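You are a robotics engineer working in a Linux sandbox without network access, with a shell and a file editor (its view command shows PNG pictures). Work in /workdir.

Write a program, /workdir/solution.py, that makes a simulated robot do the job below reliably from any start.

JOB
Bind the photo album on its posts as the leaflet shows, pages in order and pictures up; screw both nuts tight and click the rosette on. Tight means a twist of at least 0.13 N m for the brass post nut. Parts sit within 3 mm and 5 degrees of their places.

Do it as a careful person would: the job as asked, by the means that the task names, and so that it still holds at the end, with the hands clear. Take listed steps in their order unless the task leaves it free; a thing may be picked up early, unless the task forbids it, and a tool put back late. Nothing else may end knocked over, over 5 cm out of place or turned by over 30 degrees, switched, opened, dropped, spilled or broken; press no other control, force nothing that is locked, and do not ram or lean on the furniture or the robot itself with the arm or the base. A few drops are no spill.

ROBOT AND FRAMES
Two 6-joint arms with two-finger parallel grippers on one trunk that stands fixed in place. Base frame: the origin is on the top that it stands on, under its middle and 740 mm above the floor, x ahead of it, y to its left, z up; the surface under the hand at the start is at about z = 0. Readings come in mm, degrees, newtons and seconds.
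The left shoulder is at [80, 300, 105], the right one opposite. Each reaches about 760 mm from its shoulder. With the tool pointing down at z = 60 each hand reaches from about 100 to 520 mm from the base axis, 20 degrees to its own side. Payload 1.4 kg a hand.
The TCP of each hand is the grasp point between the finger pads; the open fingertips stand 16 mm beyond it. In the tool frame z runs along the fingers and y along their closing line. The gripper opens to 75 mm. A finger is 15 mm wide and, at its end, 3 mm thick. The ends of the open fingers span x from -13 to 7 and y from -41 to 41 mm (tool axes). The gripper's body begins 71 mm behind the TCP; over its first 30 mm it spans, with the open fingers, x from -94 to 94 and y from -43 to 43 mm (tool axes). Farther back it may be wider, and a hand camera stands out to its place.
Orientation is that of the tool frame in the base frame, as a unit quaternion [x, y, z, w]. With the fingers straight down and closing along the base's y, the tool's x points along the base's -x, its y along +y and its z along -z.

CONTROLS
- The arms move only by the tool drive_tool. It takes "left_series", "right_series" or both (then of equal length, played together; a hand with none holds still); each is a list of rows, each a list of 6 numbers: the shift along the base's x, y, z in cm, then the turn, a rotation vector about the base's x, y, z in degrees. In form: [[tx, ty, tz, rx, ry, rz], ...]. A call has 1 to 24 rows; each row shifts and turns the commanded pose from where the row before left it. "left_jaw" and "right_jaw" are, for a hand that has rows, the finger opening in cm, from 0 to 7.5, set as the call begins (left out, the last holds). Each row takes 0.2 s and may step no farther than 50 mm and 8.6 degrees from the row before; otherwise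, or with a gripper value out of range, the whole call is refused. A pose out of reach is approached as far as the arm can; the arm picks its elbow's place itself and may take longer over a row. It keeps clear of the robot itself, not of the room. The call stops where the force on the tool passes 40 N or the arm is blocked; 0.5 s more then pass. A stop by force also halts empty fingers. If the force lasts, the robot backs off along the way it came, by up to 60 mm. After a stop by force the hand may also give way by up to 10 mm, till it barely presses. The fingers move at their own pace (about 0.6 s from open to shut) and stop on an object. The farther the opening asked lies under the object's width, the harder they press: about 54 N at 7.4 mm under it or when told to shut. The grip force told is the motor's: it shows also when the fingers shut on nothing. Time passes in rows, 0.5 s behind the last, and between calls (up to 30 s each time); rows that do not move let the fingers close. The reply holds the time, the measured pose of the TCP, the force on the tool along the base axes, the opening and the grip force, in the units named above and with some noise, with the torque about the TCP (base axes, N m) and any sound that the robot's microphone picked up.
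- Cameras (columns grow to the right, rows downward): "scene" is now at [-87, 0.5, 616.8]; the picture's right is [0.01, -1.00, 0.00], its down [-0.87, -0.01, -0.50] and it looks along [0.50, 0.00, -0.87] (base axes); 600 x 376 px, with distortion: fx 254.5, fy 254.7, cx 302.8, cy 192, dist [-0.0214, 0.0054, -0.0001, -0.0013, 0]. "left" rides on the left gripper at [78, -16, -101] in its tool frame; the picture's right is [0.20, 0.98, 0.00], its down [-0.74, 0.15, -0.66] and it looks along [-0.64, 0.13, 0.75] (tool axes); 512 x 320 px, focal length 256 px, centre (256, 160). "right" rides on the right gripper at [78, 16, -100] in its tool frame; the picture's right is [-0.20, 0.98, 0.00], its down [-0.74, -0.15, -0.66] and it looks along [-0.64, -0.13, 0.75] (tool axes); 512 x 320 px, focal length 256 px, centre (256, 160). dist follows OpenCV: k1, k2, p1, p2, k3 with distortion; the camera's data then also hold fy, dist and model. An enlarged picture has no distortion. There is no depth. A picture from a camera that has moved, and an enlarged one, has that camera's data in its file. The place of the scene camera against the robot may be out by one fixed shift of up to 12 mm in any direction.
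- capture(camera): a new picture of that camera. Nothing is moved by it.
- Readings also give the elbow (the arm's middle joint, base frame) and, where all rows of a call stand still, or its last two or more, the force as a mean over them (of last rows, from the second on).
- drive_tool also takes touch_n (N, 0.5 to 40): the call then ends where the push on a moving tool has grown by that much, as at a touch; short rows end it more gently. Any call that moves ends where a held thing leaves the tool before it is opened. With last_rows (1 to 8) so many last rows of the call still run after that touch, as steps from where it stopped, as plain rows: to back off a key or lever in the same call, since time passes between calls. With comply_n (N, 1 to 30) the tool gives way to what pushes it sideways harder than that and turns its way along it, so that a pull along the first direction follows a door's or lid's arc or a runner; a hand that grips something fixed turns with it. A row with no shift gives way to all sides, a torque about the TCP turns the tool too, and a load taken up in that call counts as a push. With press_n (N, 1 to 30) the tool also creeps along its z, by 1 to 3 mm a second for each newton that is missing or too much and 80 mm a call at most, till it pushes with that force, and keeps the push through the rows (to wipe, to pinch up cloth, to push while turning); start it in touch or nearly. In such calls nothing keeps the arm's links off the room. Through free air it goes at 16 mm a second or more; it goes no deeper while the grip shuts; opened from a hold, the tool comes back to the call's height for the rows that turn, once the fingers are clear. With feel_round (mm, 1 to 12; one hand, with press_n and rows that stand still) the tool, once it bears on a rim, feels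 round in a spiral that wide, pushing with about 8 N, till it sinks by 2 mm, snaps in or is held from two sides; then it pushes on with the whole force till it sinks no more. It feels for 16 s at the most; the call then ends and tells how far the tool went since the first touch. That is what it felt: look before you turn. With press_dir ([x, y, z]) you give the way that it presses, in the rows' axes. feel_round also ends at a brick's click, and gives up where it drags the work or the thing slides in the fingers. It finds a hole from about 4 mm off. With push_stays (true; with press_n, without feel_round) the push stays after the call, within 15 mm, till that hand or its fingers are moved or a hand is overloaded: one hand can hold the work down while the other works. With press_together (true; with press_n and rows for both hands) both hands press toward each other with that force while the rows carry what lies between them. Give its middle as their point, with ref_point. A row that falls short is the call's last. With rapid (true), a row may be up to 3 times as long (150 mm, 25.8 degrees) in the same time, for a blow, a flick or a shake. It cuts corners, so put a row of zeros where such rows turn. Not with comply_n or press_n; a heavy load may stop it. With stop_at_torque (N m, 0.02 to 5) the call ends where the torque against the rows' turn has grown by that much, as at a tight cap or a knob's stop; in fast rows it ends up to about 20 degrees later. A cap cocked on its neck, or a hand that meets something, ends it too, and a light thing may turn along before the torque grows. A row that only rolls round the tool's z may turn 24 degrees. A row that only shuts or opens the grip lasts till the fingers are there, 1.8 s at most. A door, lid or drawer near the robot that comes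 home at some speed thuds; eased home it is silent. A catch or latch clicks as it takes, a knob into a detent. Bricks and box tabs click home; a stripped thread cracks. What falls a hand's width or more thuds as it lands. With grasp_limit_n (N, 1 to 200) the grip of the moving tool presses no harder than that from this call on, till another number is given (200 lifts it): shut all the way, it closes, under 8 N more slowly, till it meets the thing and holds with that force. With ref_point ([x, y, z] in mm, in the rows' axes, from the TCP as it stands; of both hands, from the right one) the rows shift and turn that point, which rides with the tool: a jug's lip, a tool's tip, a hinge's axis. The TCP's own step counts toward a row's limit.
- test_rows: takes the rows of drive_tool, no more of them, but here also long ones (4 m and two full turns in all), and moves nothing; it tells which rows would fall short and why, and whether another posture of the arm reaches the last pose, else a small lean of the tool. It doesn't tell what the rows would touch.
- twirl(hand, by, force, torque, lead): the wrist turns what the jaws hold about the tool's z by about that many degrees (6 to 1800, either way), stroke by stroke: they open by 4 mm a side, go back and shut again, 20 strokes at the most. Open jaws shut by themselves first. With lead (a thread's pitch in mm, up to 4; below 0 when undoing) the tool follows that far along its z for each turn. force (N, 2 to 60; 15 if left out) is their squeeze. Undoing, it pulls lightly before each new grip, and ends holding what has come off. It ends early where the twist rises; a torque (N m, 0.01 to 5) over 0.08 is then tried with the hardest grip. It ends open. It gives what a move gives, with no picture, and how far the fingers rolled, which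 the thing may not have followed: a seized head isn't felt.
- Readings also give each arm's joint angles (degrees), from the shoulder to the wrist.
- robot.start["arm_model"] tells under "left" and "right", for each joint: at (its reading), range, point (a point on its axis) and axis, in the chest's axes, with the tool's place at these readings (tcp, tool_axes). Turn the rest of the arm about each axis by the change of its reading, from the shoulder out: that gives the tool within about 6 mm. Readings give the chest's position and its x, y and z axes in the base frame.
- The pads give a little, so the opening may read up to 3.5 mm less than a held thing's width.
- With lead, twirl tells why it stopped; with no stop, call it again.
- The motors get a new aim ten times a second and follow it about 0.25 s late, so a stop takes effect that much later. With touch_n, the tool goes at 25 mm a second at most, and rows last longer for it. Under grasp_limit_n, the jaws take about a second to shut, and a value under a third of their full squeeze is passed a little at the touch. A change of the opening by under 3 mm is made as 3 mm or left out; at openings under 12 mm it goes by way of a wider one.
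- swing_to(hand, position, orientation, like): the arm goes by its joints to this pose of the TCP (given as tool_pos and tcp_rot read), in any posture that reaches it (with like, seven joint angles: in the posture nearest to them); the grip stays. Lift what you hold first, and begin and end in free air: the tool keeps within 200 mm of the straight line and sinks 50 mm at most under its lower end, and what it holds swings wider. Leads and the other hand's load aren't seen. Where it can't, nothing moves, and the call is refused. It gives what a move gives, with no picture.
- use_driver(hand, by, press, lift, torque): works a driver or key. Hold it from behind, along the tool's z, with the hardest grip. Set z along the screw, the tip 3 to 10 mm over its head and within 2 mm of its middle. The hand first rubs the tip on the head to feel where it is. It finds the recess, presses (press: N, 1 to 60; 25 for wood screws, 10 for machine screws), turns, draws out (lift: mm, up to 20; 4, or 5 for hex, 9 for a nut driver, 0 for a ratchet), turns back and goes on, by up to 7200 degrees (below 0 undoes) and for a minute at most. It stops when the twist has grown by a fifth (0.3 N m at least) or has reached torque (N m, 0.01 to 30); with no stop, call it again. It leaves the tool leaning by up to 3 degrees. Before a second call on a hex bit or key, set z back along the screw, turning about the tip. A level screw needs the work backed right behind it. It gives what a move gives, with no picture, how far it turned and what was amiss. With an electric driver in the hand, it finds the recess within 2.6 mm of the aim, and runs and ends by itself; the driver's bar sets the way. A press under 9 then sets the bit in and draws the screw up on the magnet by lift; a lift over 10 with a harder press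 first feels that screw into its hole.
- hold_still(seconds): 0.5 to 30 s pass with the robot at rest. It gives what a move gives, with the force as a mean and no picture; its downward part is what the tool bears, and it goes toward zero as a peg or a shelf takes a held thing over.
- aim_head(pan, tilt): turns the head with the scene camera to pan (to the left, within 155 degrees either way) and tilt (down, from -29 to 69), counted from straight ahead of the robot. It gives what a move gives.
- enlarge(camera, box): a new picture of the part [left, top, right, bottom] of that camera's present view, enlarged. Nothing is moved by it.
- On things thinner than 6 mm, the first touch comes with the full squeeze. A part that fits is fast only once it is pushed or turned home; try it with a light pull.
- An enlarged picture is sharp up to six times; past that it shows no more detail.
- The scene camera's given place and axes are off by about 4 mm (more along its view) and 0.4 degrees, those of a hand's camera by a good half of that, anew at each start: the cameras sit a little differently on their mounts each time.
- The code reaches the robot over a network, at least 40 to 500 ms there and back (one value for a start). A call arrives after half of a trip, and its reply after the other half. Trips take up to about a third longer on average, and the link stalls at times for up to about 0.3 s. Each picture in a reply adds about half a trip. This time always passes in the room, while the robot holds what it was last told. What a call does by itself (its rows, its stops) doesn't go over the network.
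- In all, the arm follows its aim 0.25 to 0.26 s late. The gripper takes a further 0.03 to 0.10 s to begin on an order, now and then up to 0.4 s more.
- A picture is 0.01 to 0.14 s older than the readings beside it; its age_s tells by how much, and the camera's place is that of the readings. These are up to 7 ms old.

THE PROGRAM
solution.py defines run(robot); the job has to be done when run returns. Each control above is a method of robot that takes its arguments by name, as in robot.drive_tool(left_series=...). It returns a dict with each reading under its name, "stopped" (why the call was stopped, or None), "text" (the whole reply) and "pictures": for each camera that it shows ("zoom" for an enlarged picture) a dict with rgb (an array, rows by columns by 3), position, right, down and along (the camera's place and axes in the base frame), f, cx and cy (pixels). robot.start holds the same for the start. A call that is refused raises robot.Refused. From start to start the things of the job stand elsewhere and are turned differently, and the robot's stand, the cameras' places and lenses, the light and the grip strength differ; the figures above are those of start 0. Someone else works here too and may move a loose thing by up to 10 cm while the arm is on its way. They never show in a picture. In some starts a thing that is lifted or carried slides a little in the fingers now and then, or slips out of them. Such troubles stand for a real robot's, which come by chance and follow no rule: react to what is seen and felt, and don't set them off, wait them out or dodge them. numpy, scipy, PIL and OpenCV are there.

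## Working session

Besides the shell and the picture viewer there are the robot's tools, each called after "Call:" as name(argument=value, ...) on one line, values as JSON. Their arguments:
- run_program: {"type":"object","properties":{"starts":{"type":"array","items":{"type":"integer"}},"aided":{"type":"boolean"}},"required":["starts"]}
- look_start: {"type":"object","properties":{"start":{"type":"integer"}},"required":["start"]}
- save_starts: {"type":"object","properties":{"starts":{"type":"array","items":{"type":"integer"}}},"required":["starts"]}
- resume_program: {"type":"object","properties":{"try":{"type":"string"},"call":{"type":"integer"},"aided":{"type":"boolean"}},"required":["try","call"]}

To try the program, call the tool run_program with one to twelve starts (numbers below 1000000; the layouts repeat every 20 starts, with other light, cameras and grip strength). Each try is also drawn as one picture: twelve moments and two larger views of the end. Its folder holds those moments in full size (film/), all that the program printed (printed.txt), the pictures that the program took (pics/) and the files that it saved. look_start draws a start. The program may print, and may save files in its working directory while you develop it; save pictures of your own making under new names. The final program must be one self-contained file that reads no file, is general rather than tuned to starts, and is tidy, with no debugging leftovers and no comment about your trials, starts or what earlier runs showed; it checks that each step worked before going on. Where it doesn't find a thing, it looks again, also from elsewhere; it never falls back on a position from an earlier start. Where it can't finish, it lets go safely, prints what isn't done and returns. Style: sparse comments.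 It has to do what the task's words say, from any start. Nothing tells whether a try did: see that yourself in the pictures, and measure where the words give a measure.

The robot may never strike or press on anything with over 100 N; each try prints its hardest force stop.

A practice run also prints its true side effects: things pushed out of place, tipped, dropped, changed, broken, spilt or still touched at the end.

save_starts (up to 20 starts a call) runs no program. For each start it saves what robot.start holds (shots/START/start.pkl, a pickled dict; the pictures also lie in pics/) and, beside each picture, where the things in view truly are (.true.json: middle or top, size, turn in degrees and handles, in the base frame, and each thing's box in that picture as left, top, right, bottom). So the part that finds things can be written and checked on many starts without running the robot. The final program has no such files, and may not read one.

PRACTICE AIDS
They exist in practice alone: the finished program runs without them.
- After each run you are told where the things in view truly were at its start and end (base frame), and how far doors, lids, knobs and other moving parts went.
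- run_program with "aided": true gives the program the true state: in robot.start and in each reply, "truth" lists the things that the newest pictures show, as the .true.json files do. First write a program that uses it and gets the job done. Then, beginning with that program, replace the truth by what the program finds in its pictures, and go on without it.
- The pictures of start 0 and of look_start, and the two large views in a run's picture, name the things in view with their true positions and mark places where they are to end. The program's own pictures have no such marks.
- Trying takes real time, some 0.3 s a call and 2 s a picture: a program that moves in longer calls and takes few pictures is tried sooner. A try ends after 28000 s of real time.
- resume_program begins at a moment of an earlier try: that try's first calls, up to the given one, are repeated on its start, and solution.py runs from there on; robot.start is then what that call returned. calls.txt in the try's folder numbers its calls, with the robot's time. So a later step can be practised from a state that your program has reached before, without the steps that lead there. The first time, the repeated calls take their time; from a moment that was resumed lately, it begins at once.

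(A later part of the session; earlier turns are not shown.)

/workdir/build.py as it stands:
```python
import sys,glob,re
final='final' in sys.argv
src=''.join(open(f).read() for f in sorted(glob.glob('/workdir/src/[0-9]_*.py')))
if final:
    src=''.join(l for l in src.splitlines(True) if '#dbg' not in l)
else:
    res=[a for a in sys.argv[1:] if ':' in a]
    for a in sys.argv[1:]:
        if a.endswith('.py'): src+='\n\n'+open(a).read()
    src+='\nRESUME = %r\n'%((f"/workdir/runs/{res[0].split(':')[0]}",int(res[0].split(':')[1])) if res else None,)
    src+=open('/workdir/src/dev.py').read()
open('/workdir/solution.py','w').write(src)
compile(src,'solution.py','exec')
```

```bash
cd /workdir; cat src/4_job.py src/5_flat.py
```

```text
LYING = spread((8, 8, 0.05), (0.02, 0.02, 6))
BOARD, NEST = ((-154, 208), (-282, 282)), ((-37, 37), (-84, 84))


def around(thing, margin):
    points = thing.points()
    return block(*zip(points.min(0) - margin, points.max(0) + margin))


class Job:
    def __init__(self, robot):
        self.robot, self.head = robot, Head(robot)
        self.arms = [Arm(robot, 'left'), Arm(robot, 'right')]
        self.loose, self.stack, self.rounds, self.fitted = [], [], [], []
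        self.back = self.posts = self.board = self.fixtures = None
        self.hold = self.eye = self.placer = self.berth = None
        self.disturbed, self.done = False, 0

    def other(self, arm):
        return self.arms[1 - self.arms.index(arm)]

    def nearer(self, thing):
        return min(self.arms, key=lambda arm: arm.span(thing.p))

    def landmarks(self):
        return self.loose + [self.stack[-1] if self.stack else self.back, self.posts]

    def inside_mat(self, point):
        """How far inside the mat's edge a point lies."""
        x, y, _ = carry(inv(self.board), point)
        return min(x - BOARD[0][0], BOARD[0][1] - x, y - BOARD[1][0], BOARD[1][1] - y)

    def heights(self, *without):
        """A plan of how high things stand on and round the board, in cells of 2 mm, each thing with a margin."""
        things = [t for t in self.loose + self.stack + self.rounds + self.fitted + [self.posts] if t not in without]
        pieces = self.fixtures + [carry(t.T, points) for t in things for _, points in t.shapes]
        stud = lathe([(3, thickness('cover') + STUD_HEIGHT)], STUD)
        pieces += [carry(t.T, stud) for t in self.stack if t.kind == 'cover']
        plan = np.zeros((500, 700), np.float32)
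        for points in sorted(pieces, key=lambda p: p[:, 2].max()):
            hull = cv2.convexHull(self.cells(points)[:, ::-1].copy())
            cv2.fillConvexPoly(plan, hull, points[:, 2].max())
            cv2.polylines(plan, [hull], True, points[:, 2].max(), 2)
        x, y = np.mgrid[-500:500:2, -700:700:2]
        leaflet, neighbours = 1.6 * (x - BOARD[0][1]) + 5, 45.0 * (np.abs(y) > BOARD[1][1] + 30)
        return np.maximum(plan, np.maximum(leaflet, neighbours))

    def cells(self, points):
        return np.clip(carry(inv(self.board), points)[:, :2] / 2 + (250, 350), 0, (499, 699)).round().astype(np.int32)

    def clearance(self, plan, T, hand):
        """By how much the points of a hand stay over the plan; its body is given more room than its fingers."""
        points, room = carry(T, hand), (2 + np.abs(hand[:, 0]) / 20) * (hand[:, 2] < -20)
        return (points[:, 2] - plan[tuple(self.cells(points).T)] - room).min()

    def confirm(self, thing, views, play=spread((8, 8, 8), (0.5, 0.5, 6))):
        """Fits a rough find in an enlarged scene picture and tells whether it is what it seemed."""
        view = next((v for v in views if v.sees(around(thing, 6)).all()), None)
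        if view is None:
            view = self.head.look(around(thing, 12))
            views.append(view)
        fit = Fit([view], [thing], {thing: play}, (6, 3, 1.5, 1))
        DBG.log('confirm', thing.kind, thing.p, heading(thing.T), fit.count(), fit.edges[0].holes)  #dbg
        return fit.holds(share=0.55) and (thing.kind == 'back' or max(fit.edges[0].holes, default=0) > 0.4)

    def lay(self, thing, z):
        """Slides a flat part along the scene camera's line of sight till it lies level at that height."""
        eye = self.head.camera.p
        thing.T = shift(*(eye + (thing.p - eye) * (z - eye[2]) / (thing.p[2] - eye[2]))) @ spin(z=heading(thing.T))

    def survey(self):
        """Finds the album and the flat parts, and corrects the scene camera by their known sizes."""
        for arm in self.arms:
            arm.park(80)
        for pan in (12, 35, -15):
            self.head.aim(pan, 55)
            xs, ys = (150, 560), (-330 + 8 * (pan - 12), 600 + 8 * (pan - 12))
            wide = self.head.look(block(xs, ys, (MAT,)))
            self.head.cast[:] = colour_cast(wide, xs, ys)
            views, self.loose = [], []
            self.back = next((t for t in spot_flat(wide, 'back', xs, ys, MAT, 4) if self.has_posts(t, views)), None)
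            if self.back is None:
                continue
            xs, ys = self.back.p[0] + np.array([-220, 200]), self.back.p[1] + np.array([-300, 300])
            wide = self.head.look(block(xs, ys, (MAT,)))
            for kind in sorted(set(LEAFLET)):
                for thing in spot_flat(wide, kind, xs, ys, RAILS, LEAFLET.count(kind) + 3):
                    wanted = sum(t.kind == kind for t in self.loose) < LEAFLET.count(kind)
                    if wanted and np.linalg.norm(thing.p - self.back.p) > 40 and self.confirm(thing, views):
                        self.loose.append(thing)
            if len(self.loose) >= 6:
                break
        else:
            raise Trouble('the album and its parts were not found')
        things = self.loose + [self.back]
        for thing in things:
            self.lay(thing, MAT if thing is self.back else RAILS)
        was = self.head.camera.T  #dbg
        free = {self.head.camera: spread((0.1, 0.1, 10), (0.5, 0.5, 0.01)), **{t: LYING for t in things}}
        Fit(views, things, free, (3, 2, 1, 1))
        self.posts = Thing('posts', self.back.T.copy())
        self.board = shift(z=-self.back.p[2]) @ level(self.back.T)
        self.fixtures = [carry(self.board, block(*BOARD, (MAT,))), carry(self.board, block(*NEST, (RAILS,)))]
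        if len(self.loose) < len(LEAFLET):
            self.review()
        for thing in (t for t in self.loose if not t.astray):
            w = max(15, half_width(thing.kind) - 3)
            self.fixtures += [carry(thing.T, block((-w, w), (y - 4, y + 4), (0,))) for y in (-44, 44)]
        DBG.log('head', between(was, self.head.camera.T) * [1, 1, 1, 57.3, 57.3, 57.3], 'cast', self.head.cast)  #dbg
        for t in things + [self.posts]: DBG.log(t.kind, t.p, heading(t.T))  #dbg

    def review(self):
        """Checks that the loose flat parts still lie where they did, and looks for those that are missing."""
        wanted = LEAFLET[len(self.stack):]
        xs, ys = self.back.p[0] + np.array([-260, 210]), self.back.p[1] + np.array([-340, 340])
        for degrees in (80, 20):
            for arm in self.arms:
                arm.park(degrees)
            views, play = [], spread((1, 1, 0.05), (0.02, 0.02, 1))
            self.loose = [t for t in self.loose if not t.astray and self.confirm(t, views, play)]
            wide = self.head.look(block(xs, ys, (MAT,)))
            for kind in sorted(set(wanted)):
                for thing in (t for z in (RAILS, MAT + 40) for t in spot_flat(wide, kind, xs, ys, z, 8)):
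                    same = [t for t in self.loose if t.kind == kind]
                    if len(same) >= wanted.count(kind):
                        break
                    if self.confirm(thing, views, spread((10, 10, 15), (8, 8, 6))):
                        alike = same + [t for t in self.stack + [self.back] if HUES[t.kind] == HUES[kind]]
                        if all(np.linalg.norm((thing.p - t.p)[:2]) > 8 for t in alike):
                            thing.astray = lean(thing.T) > 3 or abs(thing.p[2] - RAILS) > 4
                            if not thing.astray:
                                self.lay(thing, RAILS)
                            self.loose.append(thing)
                            DBG.log('astray', kind, thing.p, heading(thing.T), lean(thing.T), DBG.truth(self.robot, kind))  #dbg
            if len(self.loose) == len(wanted):
                return

    def has_posts(self, back, views):
        if not self.confirm(back, views):
            return False
        view = self.head.look(around(Thing('posts', back.T), 25))
        brass = likeness(view.colours(view.rgb), 'posts').astype(np.float32)
        near = block(np.arange(-3, 4), np.arange(-3, 4), POST_TOP - np.arange(2, 9)).reshape(49, 7, 3)
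        for T in (back.T, back.T @ spin(z=180)):
            DBG.log('brass', [view.sample(brass, view.project(carry(T, near + (x, y, 0)))[0]).mean(1).max() for x, y in POSTS])  #dbg
            columns = [view.project(carry(T, near + (x, y, 0)))[0] for x, y in POSTS]
            if all(view.sample(brass, uv).mean(1).max() > 0.5 for uv in columns):
                back.T = T
                return True
        return False

    def unslip(self, view, things):
        """The parts lie parallel, so a camera's fit can slip along them; this tries other places on that line."""
        first, found = view.camera.T, []
        for y in (0, 12, -12, 24, -24, 36, -36):
            view.camera.T = shift(*self.board[:3, 1] * y) @ first
            hits, share = Fit([view], things, {view.camera: spread(10, 3)}, (7, 3, 1.5)).count()
            found.append((hits, view.camera.T))
            if share > 0.72 or hits < 60:
                break
        view.camera.T = max(found, key=lambda f: f[0])[1]

    def locate(self, arm, view, without=None):
        """Finds the true pose of a hand's camera from the things in its view, and lets the arm learn from it."""
        things = [t for t in self.landmarks() if t is not without]
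        camera, guess = view.camera, view.camera.T
        for search in ([9, 13] if arm.views == 0 else [0, 4]):
            camera.T = guess
            if search:
                swing_camera(view, things, search)
            rough = search or arm.views < 4
            if rough:
                Fit([view], things, {camera: spread(10, 3)}, (10, 6, 3))
            if arm.views < 4:
                self.unslip(view, things)
            fit = Fit([view], things, {camera: spread(5, 1.5) if rough else spread(2, 0.5)})
            DBG.log('locate', arm.side, search, fit.count())  #dbg
            if fit.holds(hits=100, share=0.45 if arm.views else 0.62):
                arm.learn_camera(camera.T, fit.covariance(camera))
                return True
        camera.T = guess
        return False

    def calibrate(self, arm):
        self.other(arm).park()
        views = []
        for x, y, yaw, tilt in ((0, 150, 90, -10), (-20, 90, 50, 0), (-60, 200, 10, -20),
                                (10, 130, 105, 5), (-90, 100, 60, -30), (40, 160, 90, -25)):
            y = arm.sign * np.clip(arm.sign * self.back.p[1] + y, 10, 400)
            T = shift(self.back.p[0] + x, y, 135) @ pointing(-arm.sign * yaw, tilt)
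            for _ in range(4):
                if arm.room(arm.solve(T)) > 3:
                    arm.travel(T, 75)
                    view = arm.look()
                    if not views:
                        arm.cast[:] = colour_cast(view, *(self.back.p[:2, None] + [[-150, 180], [-270, 270]]))
                    self.locate(arm, view)
                    views.append(view)
                    break
                T = shift(-25, 0, -5) @ T
        if arm.views < 2:
            raise Trouble(f'the {arm.side} hand camera does not recognise the board')
        arm.learn_fingers(views)
        DBG.log('errors', arm.side, np.degrees(arm.errors[:6]), arm.errors[12:15], arm.errors[18:21], arm.errors[24:], 'cast', arm.cast)  #dbg


class Stacker(Job):
    """Threads the flat parts on the posts. The scene camera and the idle hand's camera guide each one in."""

    def seat_height(self):
        return thickness('back') + sum(thickness(t.kind) for t in self.stack)

    def place(self, kind, z):
        """The pose of a part with its holes on the posts, its underside z above that of the back cover."""
        return self.posts.T @ shift(20.0 * (kind == 'spacer'), 0, z)

    def footing(self, kind):
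        """How low the fingertips may go beside the next part: to the back cover's nest, the stack, or a photo."""
        return max(RAILS - MAT, self.seat_height() + 4 * (kind == 'spacer'))

    def grip_across(self, thing, plan, yaw, tilt, roll, offset):
        """A grip across a flat part's width that goes as deep as its surroundings allow: cost, pose on it, opening."""
        R, width, choices = spin(y=roll) @ pointing(yaw, tilt), 2 * half_width(thing.kind), []
        depth = min(4, SHOULDER - 3 - self.footing(thing.kind)) + abs(roll) * width / 200
        tips = carry(R, TIP)
        G = shift(-tips[:, 0].mean(), offset - tips[:, 1].mean(), -depth - tips[:, 2].min()) @ R
        for spare in (20, 10):
            opening = min(75, width + spare)
            rise = max(0, 0.5 - self.clearance(plan, thing.T @ G, skin(opening)))
            cost = (rise / 2 + 3 * max(0, rise - 5) + 20 / spare
                    + abs(tilt) * (0.1 if tilt < 0 else 0.3) + abs(offset) * 0.15 + abs(roll))
            choices.append((cost, shift(z=min(rise, depth + 1)) @ G, opening))
        return min(choices, key=lambda c: c[0])

    def plan_flat(self, thing):
        """The best grip with which an arm can both take a flat part and thread it, as (arm, pose on it, opening)."""
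        album = [self.place(thing.kind, z) for z in (POST_TOP + 16, self.seat_height() + 6)]
        plan, choices = self.heights(thing), []
        offsets = (0, -12, 12, -22, 22) + (() if thing.kind == 'spacer' else (-34, 34, -46, 46))
        ways = block((90, -90), (0, -10, -20, -28, 10, 20), (0, -5, 5), offsets)
        grips = [self.grip_across(thing, plan, *way) + (way[0],) for way in ways]
        for cost, G, opening, yaw in sorted(grips, key=lambda c: c[0]):
            for arm in self.arms:
                score, room, q = cost + 2 * (yaw * arm.sign > 0) - 0.005 * arm.sign * thing.p[1], 8.0, None
                best = min((c[0] for c in choices), default=np.inf)
                for T in [thing.T, shift(z=24) @ thing.T] + album:
                    if room >= 1 and score - room < best:
                        q = arm.solve(T @ G, q)
                        room = min(room, arm.room(q))
                if room >= 1 and score - room < best:
                    choices.append((score - room, arm, G, opening))
        if not choices:
            raise Trouble(f'the {thing.kind} part cannot be gripped where it lies')
        DBG.log('grips', thing.kind, choices[-1][1].side, choices[-1][0], choices[-1][2][:3, 3], heading(choices[-1][2]), 180 - lean(choices[-1][2]), choices[-1][3])  #dbg
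        return choices[-1][1:]

    def lookout(self, arm):
        """A pose from which an arm's camera has the posts in sight from its own side."""
        centre = carry(self.posts.T, (20, 0, POST_TOP - 10))
        for azimuth, elevation, distance in ((110, 25, 400), (120, 23, 400), (125, 22, 380),
                                             (125, 22, 350), (135, 21, 350), (130, 21, 320)):
            T = arm.aimed(centre, arm.sign * azimuth, elevation, distance)
            if arm.room(arm.solve(T)) > 3:
                return T
        raise Trouble(f'the {arm.side} hand cannot watch the posts')

    def watch(self, arm):
        T = self.lookout(arm)
        if apart(arm.T, T)[0] > 20:
            arm.travel(T, 75)
            arm.rest()
            self.locate(arm, arm.look())
            self.eye = Thing('camera', arm.T @ arm.seat())

    def make_way(self, arm, point):
        """Keeps the idle arm clear of work at a point: at its lookout if that is far enough, else folded away."""
        if np.linalg.norm((self.lookout(arm)[:3, 3] - point)[:2]) > 300:
            self.watch(arm)
        else:
            arm.park()

    def stereo(self, holder, points):
        watcher = self.other(holder)
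        views = [self.head.look(points), watcher.look(points, 6)]
        views[1].camera = self.eye
        for view in views:
            holder.mask(view)
        return views

    def sight_posts(self, holder):
        """Ties the watching camera to the scene camera by the album. Hidden tips are told from the top part's holes."""
        watcher = self.other(holder)
        self.eye = Thing('camera', watcher.T @ watcher.seat())
        top = self.stack[-1] if self.stack else self.back
        views = self.stereo(holder, carry(self.posts.T, block((-32, 32), (-80, 80), (top.p[2] - MAT, POST_TOP + 10))))
        for view in views:
            for nut in (t for t in self.fitted + self.rounds if t.kind == 'nut'):
                view.hide(nut.points(), 2)
        things, nested = [top, self.posts], spread((1, 1, 0.005), (0.005, 0.005, 0.5))
        Fit(views, things, {self.eye: spread(3, 0.3), top: spread(1, 0.3), self.posts: nested}, (4, 2))
        fit = Fit(views, things, {self.eye: spread(2, 0.1), top: spread(2, 1), self.posts: nested}, (1.5, 1, 1))
        DBG.log('posts', self.posts.p, heading(self.posts.T), [fit.count(self.posts, v) for v in views], 'top', between(self.place(top.kind, 0), top.T) * DEG, [fit.count(top, v) for v in views])  #dbg
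        if not all(fit.holds(self.posts, view, 12, 0.4) for view in views):
            if not all(fit.holds(top, view, 60, 0.35) for view in views):
                raise Trouble('the album is not in sight')
            lowered = shift(z=self.posts.p[2] - top.p[2]) @ level(top.T)
            self.posts.T = lowered @ inv(self.place(top.kind, 0)) @ self.posts.T

    def refind(self, arm, thing):
        """Measures a loose flat part with the hand's camera, and with the scene camera too if it is off its rails."""
        view = arm.look()
        self.locate(arm, view, thing)
        was = thing.T  #dbg
        if thing.astray:
            above = self.head.look(around(thing, 12))
            arm.mask(above)
            Fit([view, above], [thing], {thing: spread(5, 5)}, (6, 3, 1.5))
        fit = Fit([view], [thing], {thing: spread((3, 3, 1), (0.3, 0.3, 2))}, (6, 3, 1.5, 1))
        DBG.log('refind', thing.kind, between(was, thing.T) * DEG, fit.count(), fit.edges[0].holes)  #dbg
        if not fit.holds(hits=50, share=0.5):
            raise Trouble(f'the {thing.kind} part has moved')

    def pick(self, thing):
        kind = thing.kind
        for _ in range(1 + thing.astray):
            arm, G, opening = self.plan_flat(thing)
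            high = arm.within_reach(shift(z=max(20, MAT + POST_TOP + 16 - thing.p[2])) @ thing.T @ G)
            self.make_way(self.other(arm), thing.p)
            arm.travel(high, opening)
            self.refind(arm, thing)
        arm.move(shift(z=18) @ thing.T @ G)
        self.refind(arm, thing)
        arm.move(thing.T @ G, pace=8, within=1.2)
        DBG.log('at grip', between(thing.T @ G, arm.T) * DEG, arm.force)  #dbg
        if apart(arm.T, thing.T @ G)[0] > 5:
            raise Trouble(f'the fingers do not get round the {kind} part')
        if not arm.grip(thing, 2 * half_width(kind)):
            arm.jaw(opening)
            raise Trouble(f'the grip missed the {kind} part')
        if thing in self.loose:
            self.loose.remove(thing)
            self.berth = thing.T
        self.hold = inv(arm.T) @ thing.T
        arm.source = self.berth @ inv(self.hold)
        arm.slide(np.r_[0, 0, 20, 0, 0, 0], pace=10)
        arm.move(high, pace=20)
        return arm

    def in_hand(self, arm, thing):
        view = arm.look()
        thing.T = arm.T @ self.hold
        fit = Fit([view], [thing], {thing: spread(3, 3)}, (6, 3, 1.5, 1))
        DBG.log('in hand', between(arm.T @ self.hold, thing.T) * DEG, fit.count(), arm.gap)  #dbg
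        if not fit.holds(hits=40, share=0.45):
            raise Trouble(f'the {thing.kind} part is askew in the fingers')
        self.hold = inv(arm.T) @ thing.T

    def track(self, arm, thing, rough):
        """Measures the held part with both watching cameras, and corrects the hand's pose by it."""
        for _ in range(3):
            thing.T = arm.T @ self.hold
            views = self.stereo(arm, around(thing, 8))
            fit = Fit(views, [thing], {thing: spread(3, 2)}, (5, 2.5, 1.2, 1) if rough else (2.5, 1.2, 1))
            DBG.log('   track', between(arm.T @ self.hold, thing.T) * DEG, [fit.count(thing, v) for v in views], 'sd', np.sqrt(np.diag(fit.covariance(thing))) * DEG)  #dbg
            least = (15, 0.12) if rough else (30, 0.4)
            if all(fit.holds(thing, view, *least) for view in views) and fit.holds(hits=70, share=0.33):
                arm.fix = thing.T @ inv(arm.T @ self.hold) @ arm.fix
                return
            arm.rest()
            rough = True
        raise Trouble(f'the {thing.kind} part is not seen in the fingers')

    def misses(self, thing):
        """Each hole's place against its post's tip."""
        local = carry(inv(self.posts.T) @ thing.T, np.c_[holes(thing.kind), np.zeros(2)])
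        return local - np.c_[POSTS, [POST_TOP] * 2]

    def insert(self, arm, thing):
        """Lines the holes up over the tips and lowers the part in measured steps till the fingers are at the stack.
        It sways past the shoulders under the threads. Where it catches it is lifted a little and centred again."""
        aim, stride, tolerance, catches = None, 99, 0.9, 0
        for _ in range(60):
            self.track(arm, thing, abs(stride) > 8)
            miss = self.misses(thing)
            off, z = np.linalg.norm(miss[:, :2], axis=1).max(), miss[:, 2] + POST_TOP
            tips = carry(inv(self.hold), fingertips(arm.gap))[:, 2].min()
            floor = min(self.footing(thing.kind) + 2 - min(tips, 0), SHOULDER - 4.5)
            lag = 0 if aim is None or z.min() > POST_TOP + 0.5 else z.mean() - aim
            caught, on, past = lag > 2.2, z.max() < POST_TOP - 1.5, z.max() < SHOULDER - (1.8 if catches < 6 else -1)
            DBG.log('miss', miss.ravel(), lean(thing.T), arm.force, 'sent', (aim or 0) - POST_TOP, 'floor', floor - POST_TOP, 'CAUGHT' * int(caught))  #dbg
            if past and (caught or z.mean() <= floor + 2.2):
                return arm.slide(np.r_[0, 0, lag * caught, 0, 0, 0])
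            aim, gain, sway = None, 0.8, 0
            if caught:
                catches, stride = catches + 1, lag + 3.5
            elif off < (2 if on else tolerance) and z.max() < POST_TOP + 4.5 and np.ptp(z) < 3:
                if past:
                    aim = max(floor, z.mean() - 15)
                elif z.max() < POST_TOP - 3.8:
                    aim, sway = SHOULDER - 4.5, 2.0
                else:
                    aim, sway = min(z.mean(), POST_TOP + 1) - 6, 1.5 * (catches > 0)
                gain, stride = 0.6, aim - z.mean()
            else:
                height = z.mean() if on else POST_TOP + (6 if off > 2 or z.max() > POST_TOP + 10 else 2.5)
                gain, tolerance, stride = 1.0 if off > 2 else 0.8, min(tolerance + 0.1, 1.5), height - z.mean()
            centred = self.place(thing.kind, z.mean()) @ inv(self.hold)
            d = between(arm.T, centred) * [gain, gain, 1, 0.9, 0.9, gain] + np.r_[0, 0, stride, 0, 0, 0]
            if sway:
                arm.sway(d, sway, catches)
            else:
                arm.slide(d, pace=3 if abs(stride) < 8 else 5)
            if catches > 9:
                break
        raise Trouble(f'the {thing.kind} part does not go on the posts')

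    def beside(self, arm, T):
        return arm.within_reach(shift(0, 150 * arm.sign, self.posts.p[2] + POST_TOP + 35 - T[2, 3]) @ T)

    def thread(self, arm, thing):
        ready = self.place(thing.kind, POST_TOP + 16)
        arm.move(self.beside(arm, ready @ inv(self.hold)), pace=30)
        self.watch(self.other(arm))
        self.in_hand(arm, thing)
        self.sight_posts(arm)
        arm.move(ready @ inv(self.hold), pace=25)
        self.insert(arm, thing)
        arm.release()
        arm.slide(np.r_[0, 0, self.posts.p[2] + POST_TOP + 18 - thing.p[2], 0, 0, 0])

    def hanging(self, arm, kind):
        """The next part as both watching cameras see it on the posts, or None."""
        views = self.stereo(arm, carry(self.posts.T, block((-32, 32), (-80, 80), (0, POST_TOP + 10))))
        best, most = None, 0
        for z in np.arange(self.seat_height(), POST_TOP, 6):
            thing = Thing(kind, self.place(kind, z))
            fit = Fit(views, [thing], {thing: spread((1, 1, 3), (2, 1 if kind == 'spacer' else 4, 0.5))}, (4, 2, 1))
            DBG.log('hanging', z - self.seat_height(), between(self.place(kind, self.seat_height()), thing.T) * DEG, [fit.count(thing, v) for v in views])  #dbg
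            fits = fit.holds(thing, views[0], 50, 0.4) and fit.holds(hits=max(110, most), share=0.45)
            if fits and np.abs(self.misses(thing)[:, :2]).max() < 4.5 and views[0].shows(thing):
                best, most = thing, fit.count()[0]
        return best

    def tamp(self, thing):
        """Wipes a part that hangs on the posts to and fro with the shut fingertips, so that it centres and sinks."""
        arm, miss = self.nearer(self.posts), self.misses(thing)
        z = miss[:, 2] + POST_TOP
        self.watch(self.other(arm))
        spot = shift(21.5, np.clip(10 * (z[1] - z[0]), -20, 20), z.max() + thickness(thing.kind) + 5)
        T = self.posts.T @ spot @ pointing(-90 * arm.sign, -10) @ shift(2, 0, -FINGERTIP)
        arm.travel(arm.above(T), 0)
        self.locate(arm, arm.look())
        arm.move(T, within=1.5)
        toward = unit(-miss.mean(0) * [1, 1, 0])
        way = np.vstack([np.outer([0, 0, 0, 2, 4, 6, 4, 2, 0, -2, -4, -2], toward),
                         np.outer([0, 2, 4, 2, 0, -2, -4, -2, 0], np.cross(UP, toward))])
        arm.follow(np.c_[way, 0 * way], press_n=3, press_dir=[0, 0, -1])
        DBG.log('tamp', between(T, arm.T) * DEG, arm.force)  #dbg
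        arm.slide(np.r_[0, 0, 25, 0, 0, 0])
        arm.rise()
        return arm

    def seated(self, arm, kind):
        """Tells whether the next part is on the stack. One that hangs on the posts is pushed down or threaded anew."""
        for attempt in range(5):
            arm.travel(self.beside(arm, self.posts.T @ pointing(-90 * arm.sign)), 75)
            self.watch(self.other(arm))
            thing = self.hanging(arm, kind)
            if thing is None:
                return False
            height = self.misses(thing)[:, 2].max() + POST_TOP
            if height - self.seat_height() < 2.8:
                thing.T = self.place(kind, self.seat_height())
                self.stack.append(thing)
                return True
            if attempt % 2 and height > SHOULDER - 2 and lean(thing.T) < 8:
                self.placer = arm = self.pick(thing)
                self.thread(arm, thing)
            else:
                self.placer = arm = self.tamp(thing)
        raise Trouble(f'the {kind} part sticks on the posts')

    def next_part(self, kind):
        known = [t for t in self.loose if t.kind == kind]
        if not known:
            raise Trouble(f'no {kind} part is to be seen')
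        return min(known, key=lambda t: (not t.astray, t.p[0]))

    def add(self, kind):
        arm = next((arm for arm in self.arms if arm.load), None)
        if arm is None and self.disturbed:
            if self.placer and self.seated(self.placer, kind):
                return
            self.review()
        self.placer = arm = arm or self.pick(self.next_part(kind))
        self.thread(arm, arm.load)
        if not self.seated(arm, kind):
            raise Trouble(f'the {kind} part is not on the posts')
```

```bash
cd /workdir; cat src/6_round.py src/9_run.py; cat src/dev.py; ls runs | tail -30
```

```text
GRIP_TILTS, DROP_TILTS = (0, -12, 12, -22, 22, -30, 30, -40, -48), np.arange(-56, 41, 2)
Way = namedtuple('Way', 'cost arm angles rise skew after rights')


class Handler(Stacker):
    """Finds the nuts and the rosette, and regrips them on the mat till they sit upright in the fingers."""

    def ground(self, point, radius):
        """How high the ground stands on three rings round a point, the innermost first."""
        rings = point + lathe([(4, 0), (0.65 * radius, 0), (radius, 0)], n=12)
        return self.heights(*self.rounds)[tuple(self.cells(rings).T)].reshape(3, 12)

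    def leans(self, kind, point):
        """The angles that a round part can rest at: any at the mat's edge or next to something, else only a few."""
        if np.ptp(self.ground(point, 14)) > 1:
            return range(20, 170, 14)
        return (48, 90) if kind == 'nut' else (90,)

    def lies_free(self, thing):
        """Whether a round part lies on the mat or the table with nothing under its rim that could tip it."""
        ground = self.ground(middle(thing), RADIUS[thing.kind])
        return ground.max() < min(ground[0].min(), MAT) + 1

    def screen(self, view, point=None):
        """Hides the album and the flat parts in a view; with a point, only those that may stand before it."""
        for thing in self.loose + self.stack + self.fitted:
            if point is None or (np.linalg.norm(thing.p - view.camera.p) < np.linalg.norm(point - view.camera.p)
                                 and thing.points()[:, 2].max() > point[2] - 3):
                view.hide(thing.points(), 1)
        return view

    def note_rounds(self, view, kinds, closer, z=14.0):
        """Adds the round parts that show in a view at about that height; `closer` gives an enlarged view of a point."""
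        corners = carry(self.board, block((-340, 200), (-300, 300), (0,)))
        for kind in kinds:
            for point in spot_round(view, kind, *list(zip(corners.min(0), corners.max(0)))[:2], z):
                x, y, _ = carry(inv(self.board), point)
                new = all(np.linalg.norm((middle(t) - point)[:2]) > 16 for t in self.rounds + self.fitted)
                if x < BOARD[0][1] and abs(y) < 300 and new:
                    near = self.screen(closer(point + block(*[(-32, 32)] * 3)), point)
                    thing = read_round(kind, [near], point, self.leans(kind, point))
                    if thing is not None:
                        thing.views = [near]
                        self.rounds.append(self.grounded(thing, near))

    def grounded(self, thing, view):
        """Slides a part along the line of sight till it rests on the album, the mat or the table."""
        floor = MAT if self.inside_mat(middle(thing)) > (-5 if lean(thing.T) % 180 < 5 else 8) else TABLE
        if self.stack and middle(thing)[2] > 40:
            floor = MAT + self.seat_height()
        ray = middle(thing) - view.camera.p
        low = carry(thing.T, lathe([(RADIUS[thing.kind], 0)]))[:, 2].min() if thing.kind == 'rosette' else np.inf
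        thing.T = shift(*ray * (floor - min(low, thing.points()[:, 2].min())) / ray[2]) @ thing.T
        return thing

    def lacking(self):
        have = [t.kind for t in self.rounds + self.fitted]
        return [kind for kind, count in (('nut', 2), ('rosette', 1)) if have.count(kind) < count]

    def scan(self):
        """Looks for the missing round parts with the scene camera."""
        for xs, ys in ((a, b) for a in ((-340, -60), (-100, 210)) for b in ((-300, 20), (-20, 300))):
            if self.lacking():
                view = self.screen(self.head.look(carry(self.board, block(xs, ys, (14,)))))
                self.note_rounds(view, self.lacking(), self.head.look)
        if self.stack and self.lacking():
            view = self.head.look(around(self.stack[-1], 25))
            self.note_rounds(view, self.lacking(), self.head.look, MAT + self.seat_height() + 8)

    def search(self, kind):
        """A round part of that kind: a known one, else one found with the arms folded away or by a hand's camera."""
        def known():
            return next((t for t in self.rounds if t.kind == kind), None)

        for degrees in (20, 80):
            if known() is None:
                for arm in self.arms:
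                    arm.park(degrees)
                self.scan()
        for arm in sorted(self.arms, key=lambda a: a.span(self.posts.p)):
            poses = [shift(*arm.pivots[0, :2], 150) @ spin(z=arm.sign * a) @ shift(x=230) @ pointing(arm.sign * roll)
                     for a, roll in ((10, 105), (40, -105), (100, -105), (-30, -105))]
            poses += [arm.within_reach(self.board @ shift(x, arm.sign * y, 140) @ pointing(-arm.sign * 45, 0))
                      for x, y in ((30, 0), (40, 160))]
            for T in poses:
                if known() is None and arm.room(arm.solve(T)) > 1:
                    self.other(arm).park()
                    arm.travel(T, 75)
                    self.note_rounds(self.screen(arm.look()), [kind], arm.look)
        if known() is None:
            raise Trouble(f'no {kind} is to be seen')
        return known()

    def grip_pose(self, thing, yaw, tilt, roll):
        """The tool pose that has the finger pads on a round part's rim, the tips just off the floor."""
        R, w, centre = spin(z=yaw) @ spin(x=roll) @ pointing(0, tilt), min(1, abs(tilt) / 45), middle(thing)
        corner = min(carry(R, TIP), key=lambda c: c[2])
        anchor = carry(R, (-1.5, 0, FINGERTIP)) * (1 - w) + corner * w
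        height = max(centre[2] - 6 - w, thing.points()[:, 2].min() + (2.5 if thing.kind == 'nut' else 0.5))
        return shift(*(centre - anchor)[:2], height - corner[2]) @ R

    def righting(self, held):
        """For a part given in the tool's frame: how many grips remain at best, and the tilt to set it down at."""
        ups = np.array([pointing(0, t)[2, :3] for t in DROP_TILTS])
        angle = np.degrees(np.arccos(np.clip(ups @ held.T[:3, 2], -1, 1)))
        free = (ups @ np.vstack(FLANKS).T).min(1) > (ups @ np.vstack([held.points(), TIP]).T).min(1) + 6
        on_edge = np.abs(angle - 90) < (18 if held.kind == 'nut' else 10)
        left = np.select([~free, angle < 24, on_edge, angle > 172],
                         [9, 1 + angle / 40, 2 + np.abs(angle - 90) / 40, 3], 9)
        return min(zip(left + np.abs(DROP_TILTS) / 400, DROP_TILTS))

    def set_down_pose(self, thing, arm, T, tilt, upright, user):
        """Where on the bare mat an arm that grips a part at T can set it down at a tilt, and go on from there."""
        plan, hand, hold = self.heights(thing), skin(2 * RADIUS[thing.kind] + 16), inv(T) @ thing.T
        choices = []
        for spot in carry(self.board, block((-125, -90), (-100, -50, 0, 50, 100), (MAT,))):
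            if plan[tuple(self.cells(spot + lathe([(0, 0), (14, 0), (28, 0)], n=12)).T)].max() > MAT + 1:
                continue
            if user.room(user.solve(shift(*spot[:2], 40) @ pointing(user.bearing(spot)))) < 3:
                continue
            for yaw in range(-120, 121, 30):
                poses = []
                for t in (tilt,) if upright else (tilt, -40, 30):
                    held = Thing(thing.kind, pointing(yaw, t) @ hold)
                    low = min(held.points()[:, 2].min() - 2 * (thing.kind == 'rosette'),
                              carry(pointing(yaw, t), TIP)[:, 2].min() - 1.5)
                    poses.append(shift(*(spot - middle(held))[:2], MAT - low) @ pointing(yaw, t))
                if min(self.clearance(plan, P, hand) for P in poses) > 0:
                    room = min(arm.room(arm.solve(Q)) for P in poses for Q in (P, hover(P)))
                    choices.append((min(room, 15) + min(arm.span(spot), 300) / 30 - 99 * (room < 2), poses))
        for score, poses in sorted(choices, key=lambda c: -c[0])[:6]:
            if score > 0 and arm.allows([hover(poses[0]), poses[0]] + [Q for P in poses[1:] for Q in (hover(P), P)]):
                return poses[0]
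        return None

    def ways(self, thing, user):
        """Grips on a round part, best first. Those not across its rim only serve to get it away from something."""
        axis, plan, hand = thing.T[:3, 2], self.heights(thing), skin(2 * RADIUS[thing.kind] + 16)
        if abs(axis[2]) < 0.99:
            yaws = [(np.degrees(np.arctan2(axis[1], axis[0])) + a, a % 180) for a in range(0, 360, 30)]
        elif thing.kind == 'nut':
            yaws = [(a, 0) for a in range(0, 360, 15)]
        else:
            yaws = [(heading(thing.T) + a, 0) for a in range(15, 360, 30)]
        cramped, upright = self.nearer(thing).span(thing.p) < CRAMPED, axis[2] > 0.999 and self.lies_free(thing)
        choices = []
        for (yaw, skew), tilt, roll in product(yaws, GRIP_TILTS, (0, -10, 10) if cramped else (0,)):
            T = self.grip_pose(thing, yaw, tilt, roll)
            rise = max(0, 0.5 - self.clearance(plan, T, hand))
            if rise > (10 if skew else 7 if thing.kind == 'nut' or axis[2] < 0.99 else 5):
                continue
            if skew:
                left, after = 14 + 3 * (skew != 90), tilt
            else:
                left, after = self.righting(Thing(thing.kind, inv(shift(z=rise) @ T) @ thing.T))
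            for arm in self.arms:
                room = arm.room(arm.solve(T))
                room = min(room, arm.room(arm.solve(arm.above(T)))) if room > 1 else room
                final = upright and arm is user and tilt == roll == 0 and rise < (1.5 if thing.kind == 'nut' else 1)
                cost = (0 if final else left) + rise / 8 + max(0, rise - 3) + abs(tilt) / 150 - min(room, 20) / 50
                if room > 1:
                    choices.append(Way(cost, arm, (yaw, tilt, roll), rise, skew, None if final else after, left < 1.9))
        return sorted(choices, key=lambda way: way.cost)[:300]

    def plan_round(self, thing, user):
        """The best of those grips that the robot's own body leaves room for, with the pose to set the part down at."""
        ways = self.ways(thing, user)
        for skewed, spare, way in product((False, True), (7, 0), ways):
            if bool(way.skew) != skewed:
                continue
            arm, T = way.arm, shift(z=way.rise) @ self.grip_pose(thing, *way.angles)
            self.other(arm).park()
            inward = unit((arm.pivots[0] - thing.p) * [1, 1, 0] - 60 * UP)
            if arm.allows([arm.above(T), shift(z=25) @ T, T, shift(*spare * inward) @ T]):
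                down = None if way.after is None else self.set_down_pose(thing, arm, T, way.after, way.rights, user)
                DBG.log('plan', thing.kind, middle(thing), thing.T[:3, 2], arm.side, way[2:], spare, down is None or (down[:3, 3], heading(down) + 180))  #dbg
                if way.after is None or down is not None:
                    return way, down
        arm = self.nearer(thing)
        self.other(arm).park()
        arm.travel(arm.above(shift(*thing.p) @ pointing(arm.bearing(thing.p) + 90)), 75)
        self.look_again(arm, thing)
        raise Trouble(f'the {thing.kind} cannot be gripped where it lies')

    def look_again(self, arm, thing):
        """Measures a round part with a hand's camera; false if it lies otherwise than thought, or is gone."""
        was, axis = middle(thing), thing.T[:3, 2]
        view = self.screen(arm.look(was + block(*[(-36, 36)] * 3)), was)
        if not view.sees(was + block(*[(-5, 5)] * 3)).any():
            return True
        steep = unit(view.camera.p - was)[2] > 0.5
        spots = spot_round(view, thing.kind, *(was[:2, None] + [-14, 14]), was[2]) if steep else []
        spot = min(spots, key=lambda p: np.linalg.norm(p - was), default=was)
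        if np.linalg.norm(spot - was) > 12:
            thing.views = []
        found = read_round(thing.kind, thing.views[-6:] + [view], spot, self.leans(thing.kind, spot))
        if found is None:
            self.rounds.remove(thing)
            return False
        thing.T, thing.views = found.T, thing.views + [view]
        return thing.T[:3, 2] @ axis > 0.98 and np.linalg.norm(middle(thing) - was) < 14

    def holds(self, arm, thing):
        """Checks by the opening and the hand's camera that a round part is in the fingers, and notes where."""
        thing.T = arm.T @ self.hold
        view = arm.look(middle(thing) + block(*[(-30, 30)] * 3))
        fit = Fit([view], [thing], {thing: spread(2, 2)}, (4, 2, 1))
        DBG.log('holds', arm.gap, carry(inv(arm.T), middle(thing)), between(arm.T @ self.hold, thing.T) * DEG, fit.count())  #dbg
        self.hold = inv(arm.T) @ thing.T
        return abs(arm.gap + 1 - 2 * RADIUS[thing.kind]) < 4 and fit.holds(hits=8, share=0.25)

    def fetch(self, kind, user):
        """Ends with a nut or the rosette upright in the fingers of that arm, clear of everything."""
        for _ in range(14):
            thing = self.search(kind)
            way, down = self.plan_round(thing, user)
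            arm = way.arm

            def grip():
                return shift(z=way.rise) @ self.grip_pose(thing, *way.angles)

            arm.travel(arm.above(grip()), 75)
            if way.angles[1] > -25 and not self.look_again(arm, thing):
                continue
            arm.move(shift(z=24) @ grip(), jaw=2 * RADIUS[kind] + 16, pace=20)
            if not self.look_again(arm, thing):
                arm.rise()
                continue
            arm.move(shift(z=8) @ grip(), pace=8)
            arm.move(grip(), pace=4, within=1.0)
            DBG.log('at grip', between(grip(), arm.T) * DEG, arm.force)  #dbg
            self.rounds.remove(thing)
            if not arm.grip(thing, 2 * RADIUS[kind], thickness(kind) if way.skew else 2 * RADIUS[kind]):
                arm.jaw(2 * RADIUS[kind] + 16)
                arm.rise()
                continue
            self.hold = inv(arm.T) @ thing.T
            self.hold = shift(y=-carry(self.hold, (0, 0, 9))[1]) @ self.hold
            arm.slide(np.r_[0, 0, 20, 0, 0, 0], pace=10)
            arm.move(arm.above(arm.T), pace=20)
            if not way.skew and not self.holds(arm, thing):
                arm.put_back()
                continue
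            if down is None:
                return thing
            arm.travel(hover(down))
            self.locate(arm, arm.look())
            arm.set_down(down)
            thing.T = down @ self.hold
            arm.park()
            view = self.head.look(middle(thing) + block((-70, 70), (-70, 70), (0,)))
            self.note_rounds(self.screen(view), [kind], self.head.look)
            self.rounds.sort(key=lambda t: np.linalg.norm(t.p - thing.p))
        raise Trouble(f'the {kind} was not got into the fingers')


def run(robot):
    job = DBG.load(robot)  #dbg
    if job: return job.work()  #dbg
    Binder(robot).work()


import os, pickle, time, traceback
np.set_printoptions(suppress=True, precision=2, linewidth=200)


DEG = np.array([1, 1, 1, 57.3, 57.3, 57.3])


class _P(pickle.Pickler):
    def persistent_id(self, o):
        if isinstance(o, Recorder): return 'robot'
        if isinstance(o, type) and globals().get(o.__name__) is o: return o.__name__


def patch(job):
    for a in job.arms:
        if not hasattr(a, 'origin'):
            a.origin = (a.warp(a.zero) @ a.home - a.home)[:3, 3]
    return job


class Dbg:
    draw = None
    n = 0
    t = 0.0
    t0 = time.time()

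    def log(self, *a):
        def r(x):
            if isinstance(x, (list, tuple)): return type(x)(r(y) for y in x)
            return round(float(x), 2) if isinstance(x, (float, np.floating)) else x
        print(f'[{self.n} {self.t:.0f}s {time.time() - self.t0:.0f}r]', *[r(x) for x in a])

    def save(self, job):
        if self.draw is None:
            with open(f'state{self.n}.pkl', 'wb') as f: _P(f).dump(job)
        self.log('SAVED', self.n)

    def load(self, robot):
        if RESUME and os.path.exists(f'{RESUME[0]}/state{RESUME[1]}.pkl'):
            u = pickle.Unpickler(open(f'{RESUME[0]}/state{RESUME[1]}.pkl', 'rb'))
            u.persistent_load = lambda k: robot if k == 'robot' else globals()[k]
            self.n = RESUME[1]
            robot.calls += [None] * self.n
            return patch(u.load())

    def truth(self, robot, word):
        r = robot.calls[-1][2] if robot.calls[-1] else {}
        return [(t['centre'], t['yaw'], t['tilt']) for t in r.get('truth', []) if word in t['name']]

    def reply(self, arm, r):
        extra = {k: v for k, v in r.items() if k not in ('text', 'pictures', 'time_s', 'stopped', 'truth') and not k.startswith(('left_', 'right_', 'chest', 'head')) and 'allow' not in k and 'stops so far' not in k}
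        if (r['stopped'] and 'torque grew' not in r['stopped']) or (extra and not r['stopped']):
            self.log('   reply', arm.side, r['stopped'], extra)

    def fit(self, fit, views, things):
        if self.draw is None:
            return
        for v in views:
            sc = 2
            im = np.clip(v.rgb[..., ::-1] * (0.75 + 0.45 * v.clear[..., None]), 0, 255).astype('u1')
            im = cv2.resize(im, None, fx=sc, fy=sc, interpolation=cv2.INTER_CUBIC)
            for t in things:
                for role, pts in t.shapes:
                    o = v.outline(carry(t.T, pts), 3)
                    if o is not None:
                        for u in v.project(o[0])[0]:
                            if abs(u).max() < 3000: cv2.circle(im, tuple(((u + .5) * sc - .5).round().astype(int)), 0, (0, 255, 255), -1)
            for e in fit.edges:
                if e.view is v and len(e.uv):
                    r = e.misfit()[0]
                    for u, x in zip(e.uv, r):
                        if abs(x) > 1: cv2.circle(im, tuple(((u + .5) * sc - .5).round().astype(int)), 1, (0, 0, 255), -1)
            cv2.imwrite(f'{self.draw}/{getattr(v, "n", 0):04d}.png', im)


DBG = Dbg()
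_init = View.__init__
def _i(self, *a):
    _init(self, *a); self.n = DBG.n
View.__init__ = _i


class Recorder:
    def __init__(self, robot, old=None, upto=0):
        self.robot, self.Refused = robot, robot.Refused
        self.old, self.upto = old, upto
        self.start = old[0] if old else robot.start
        self.calls = [self.start]

    def __getattr__(self, name):
        def call(**kw):
            DBG.n += 1
            if DBG.n <= self.upto:
                was, _, r = self.old[DBG.n]
                if was != name: raise SystemExit(f'replay out of step at {DBG.n}: {was} vs {name}')
                if r.get('pictures'):
                    r = dict(r, pictures={c: dict(p, rgb=cv2.imdecode(p['rgb'], 1)) for c, p in r['pictures'].items()})
            else:
                try:
                    r = getattr(self.robot, name)(**kw)
                except self.Refused as e:
                    r = {'refused': str(e)}
            DBG.t = r.get('time_s', DBG.t)
            s = dict(r)
            if r.get('pictures'):
                s['pictures'] = {c: dict(p, rgb=cv2.imencode('.png', p['rgb'])[1]) for c, p in r['pictures'].items()} if DBG.draw is None else None
            self.calls.append((name, kw, s))
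            if 'refused' in r:
                DBG.log('REFUSED', name, r['refused']); raise self.Refused(r['refused'])
            return r
        return call


_run = run
def run(robot):
    import io, sys
    old = pickle.load(open(RESUME[0] + '/rec.pkl', 'rb')) if RESUME else None
    rec = Recorder(robot, old, RESUME[1] if RESUME else 0)
    out, buf = sys.stdout, io.StringIO()
    sys.stdout = buf
    t = time.time()
    try:
        _run(rec)
    except BaseException:
        traceback.print_exc(file=buf)
    finally:
        sys.stdout = out
        pickle.dump(rec.calls, open('rec.pkl', 'wb'))
        open('log.txt', 'w').write(buf.getvalue())
        print(buf.getvalue()[-150:], f'real {time.time() - t:.0f}s')
059_start178
060_start180
060_start181
060_start184
060_start186
060_start189
060_start191
060_start192
060_start194
060_start195
060_start197
060_start198
060_start199
061_start184
062_start200
062_start202
062_start203
062_start204
062_start205
062_start207
062_start208
062_start210
062_start213
062_start214
062_start216
062_start218
063_start180
063_start203
063_start210
064_start203
```

```bash
cd /workdir; ls runs/064_start203 | head; tail -5 runs/064_start203/printed.txt; python3 build.py; cat /tmp/puton.py; df -h /workdir | tail -1; du -sh runs
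```

```text
calls.txt
film
film.png
pics
printed.txt
solution.py
7 [333.9, 83.6, 68.1] [-1.6, -4.2, 28.3] 27.0 None None [([337.0, 89.0, 63.0], 2)]
8 [334.2, 83.9, 66.5] [-1.4, -5.8, 28.7] 27.0 None None [([338.0, 89.0, 63.0], 2)]
9 [334.3, 83.6, 65.9] [-0.3, -4.9, 31.4] 27.0 None None [([338.0, 89.0, 63.0], 2)]
10 [334.4, 83.6, 65.5] [-1.3, -5.3, 34.2] 27.0 None None [([338.0, 89.0, 63.0], 2)]
11 [336.7, 82.5, 72.6] [-1.1, -1.9, 17.4] 27.0 None stopped in row 3 (left hand): the force on the tool passed its limit at 40 N (the readings are from after the stop); the commanded pose is now the measured one [([339.0, 89.0, 64.0], 3)]
import re,glob,sys,numpy as np
seqs=[]
for f in sorted(sum((glob.glob(f'/workdir/runs/{p}_*/log.txt') for p in sys.argv[1:]),[])):
    cur=[];prev=None
    for l in open(f):
        m=re.match(r'\[(\d+) .*track .*in hand \[([^]]*)\] miss \[([^]]*)\]',l)
        if m:
            n=int(m[1]);miss=np.array(m[3].split(),float);h=np.array(m[2].split(),float)
            if prev is not None and n-prev>12: seqs.append((f,cur));cur=[]
            cur.append(np.r_[miss,h[2],n]);prev=n
    if cur: seqs.append((f,cur))
nuts=[(f,np.array(c)) for f,c in seqs if c[-1][2]<-5 or len(c)>20]
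ros=[(f,np.array(c)) for f,c in seqs if not(c[-1][2]<-5 or len(c)>20)]
for name,S in (('nut',nuts),('other',ros)):
    print(name,len(S),'lengths',np.bincount([len(c) for f,c in S]))
caught=[];went=[]
for f,c in nuts:
    for a,b in zip(c[:-1],c[1:]):
        if -0.6<b[2]<0.6: caught.append(b[:2])
        if a[2]>-1 and b[2]<-1.5: went.append(np.r_[a[:3],b[:3]])
caught=np.array(caught);went=np.array(went)
np.set_printoptions(precision=2,suppress=True,linewidth=170)
print('caught',len(caught),'mean',caught.mean(0),'r',np.percentile(np.linalg.norm(caught,axis=1),[5,25,50,75,95]))
print('went',len(went),'after mean',went[:,3:].mean(0),'sd',went[:,3:].std(0))
print('final',np.mean([c[-1][:3] for f,c in nuts],0),np.std([c[-1][:3] for f,c in nuts],0))
for f,c in sorted(nuts,key=lambda s:-len(s[1]))[:4]:
    print(f.split('/')[-2],int(c[0][4]),' '.join(f'({x:.1f},{y:.1f},{z:.1f})' for x,y,z,h,n in c[1:]),'slid %.1f'%(c[0][3]-c[-1][3]))
/dev/vda        252G   34G   48G  42% /
29G	runs
```

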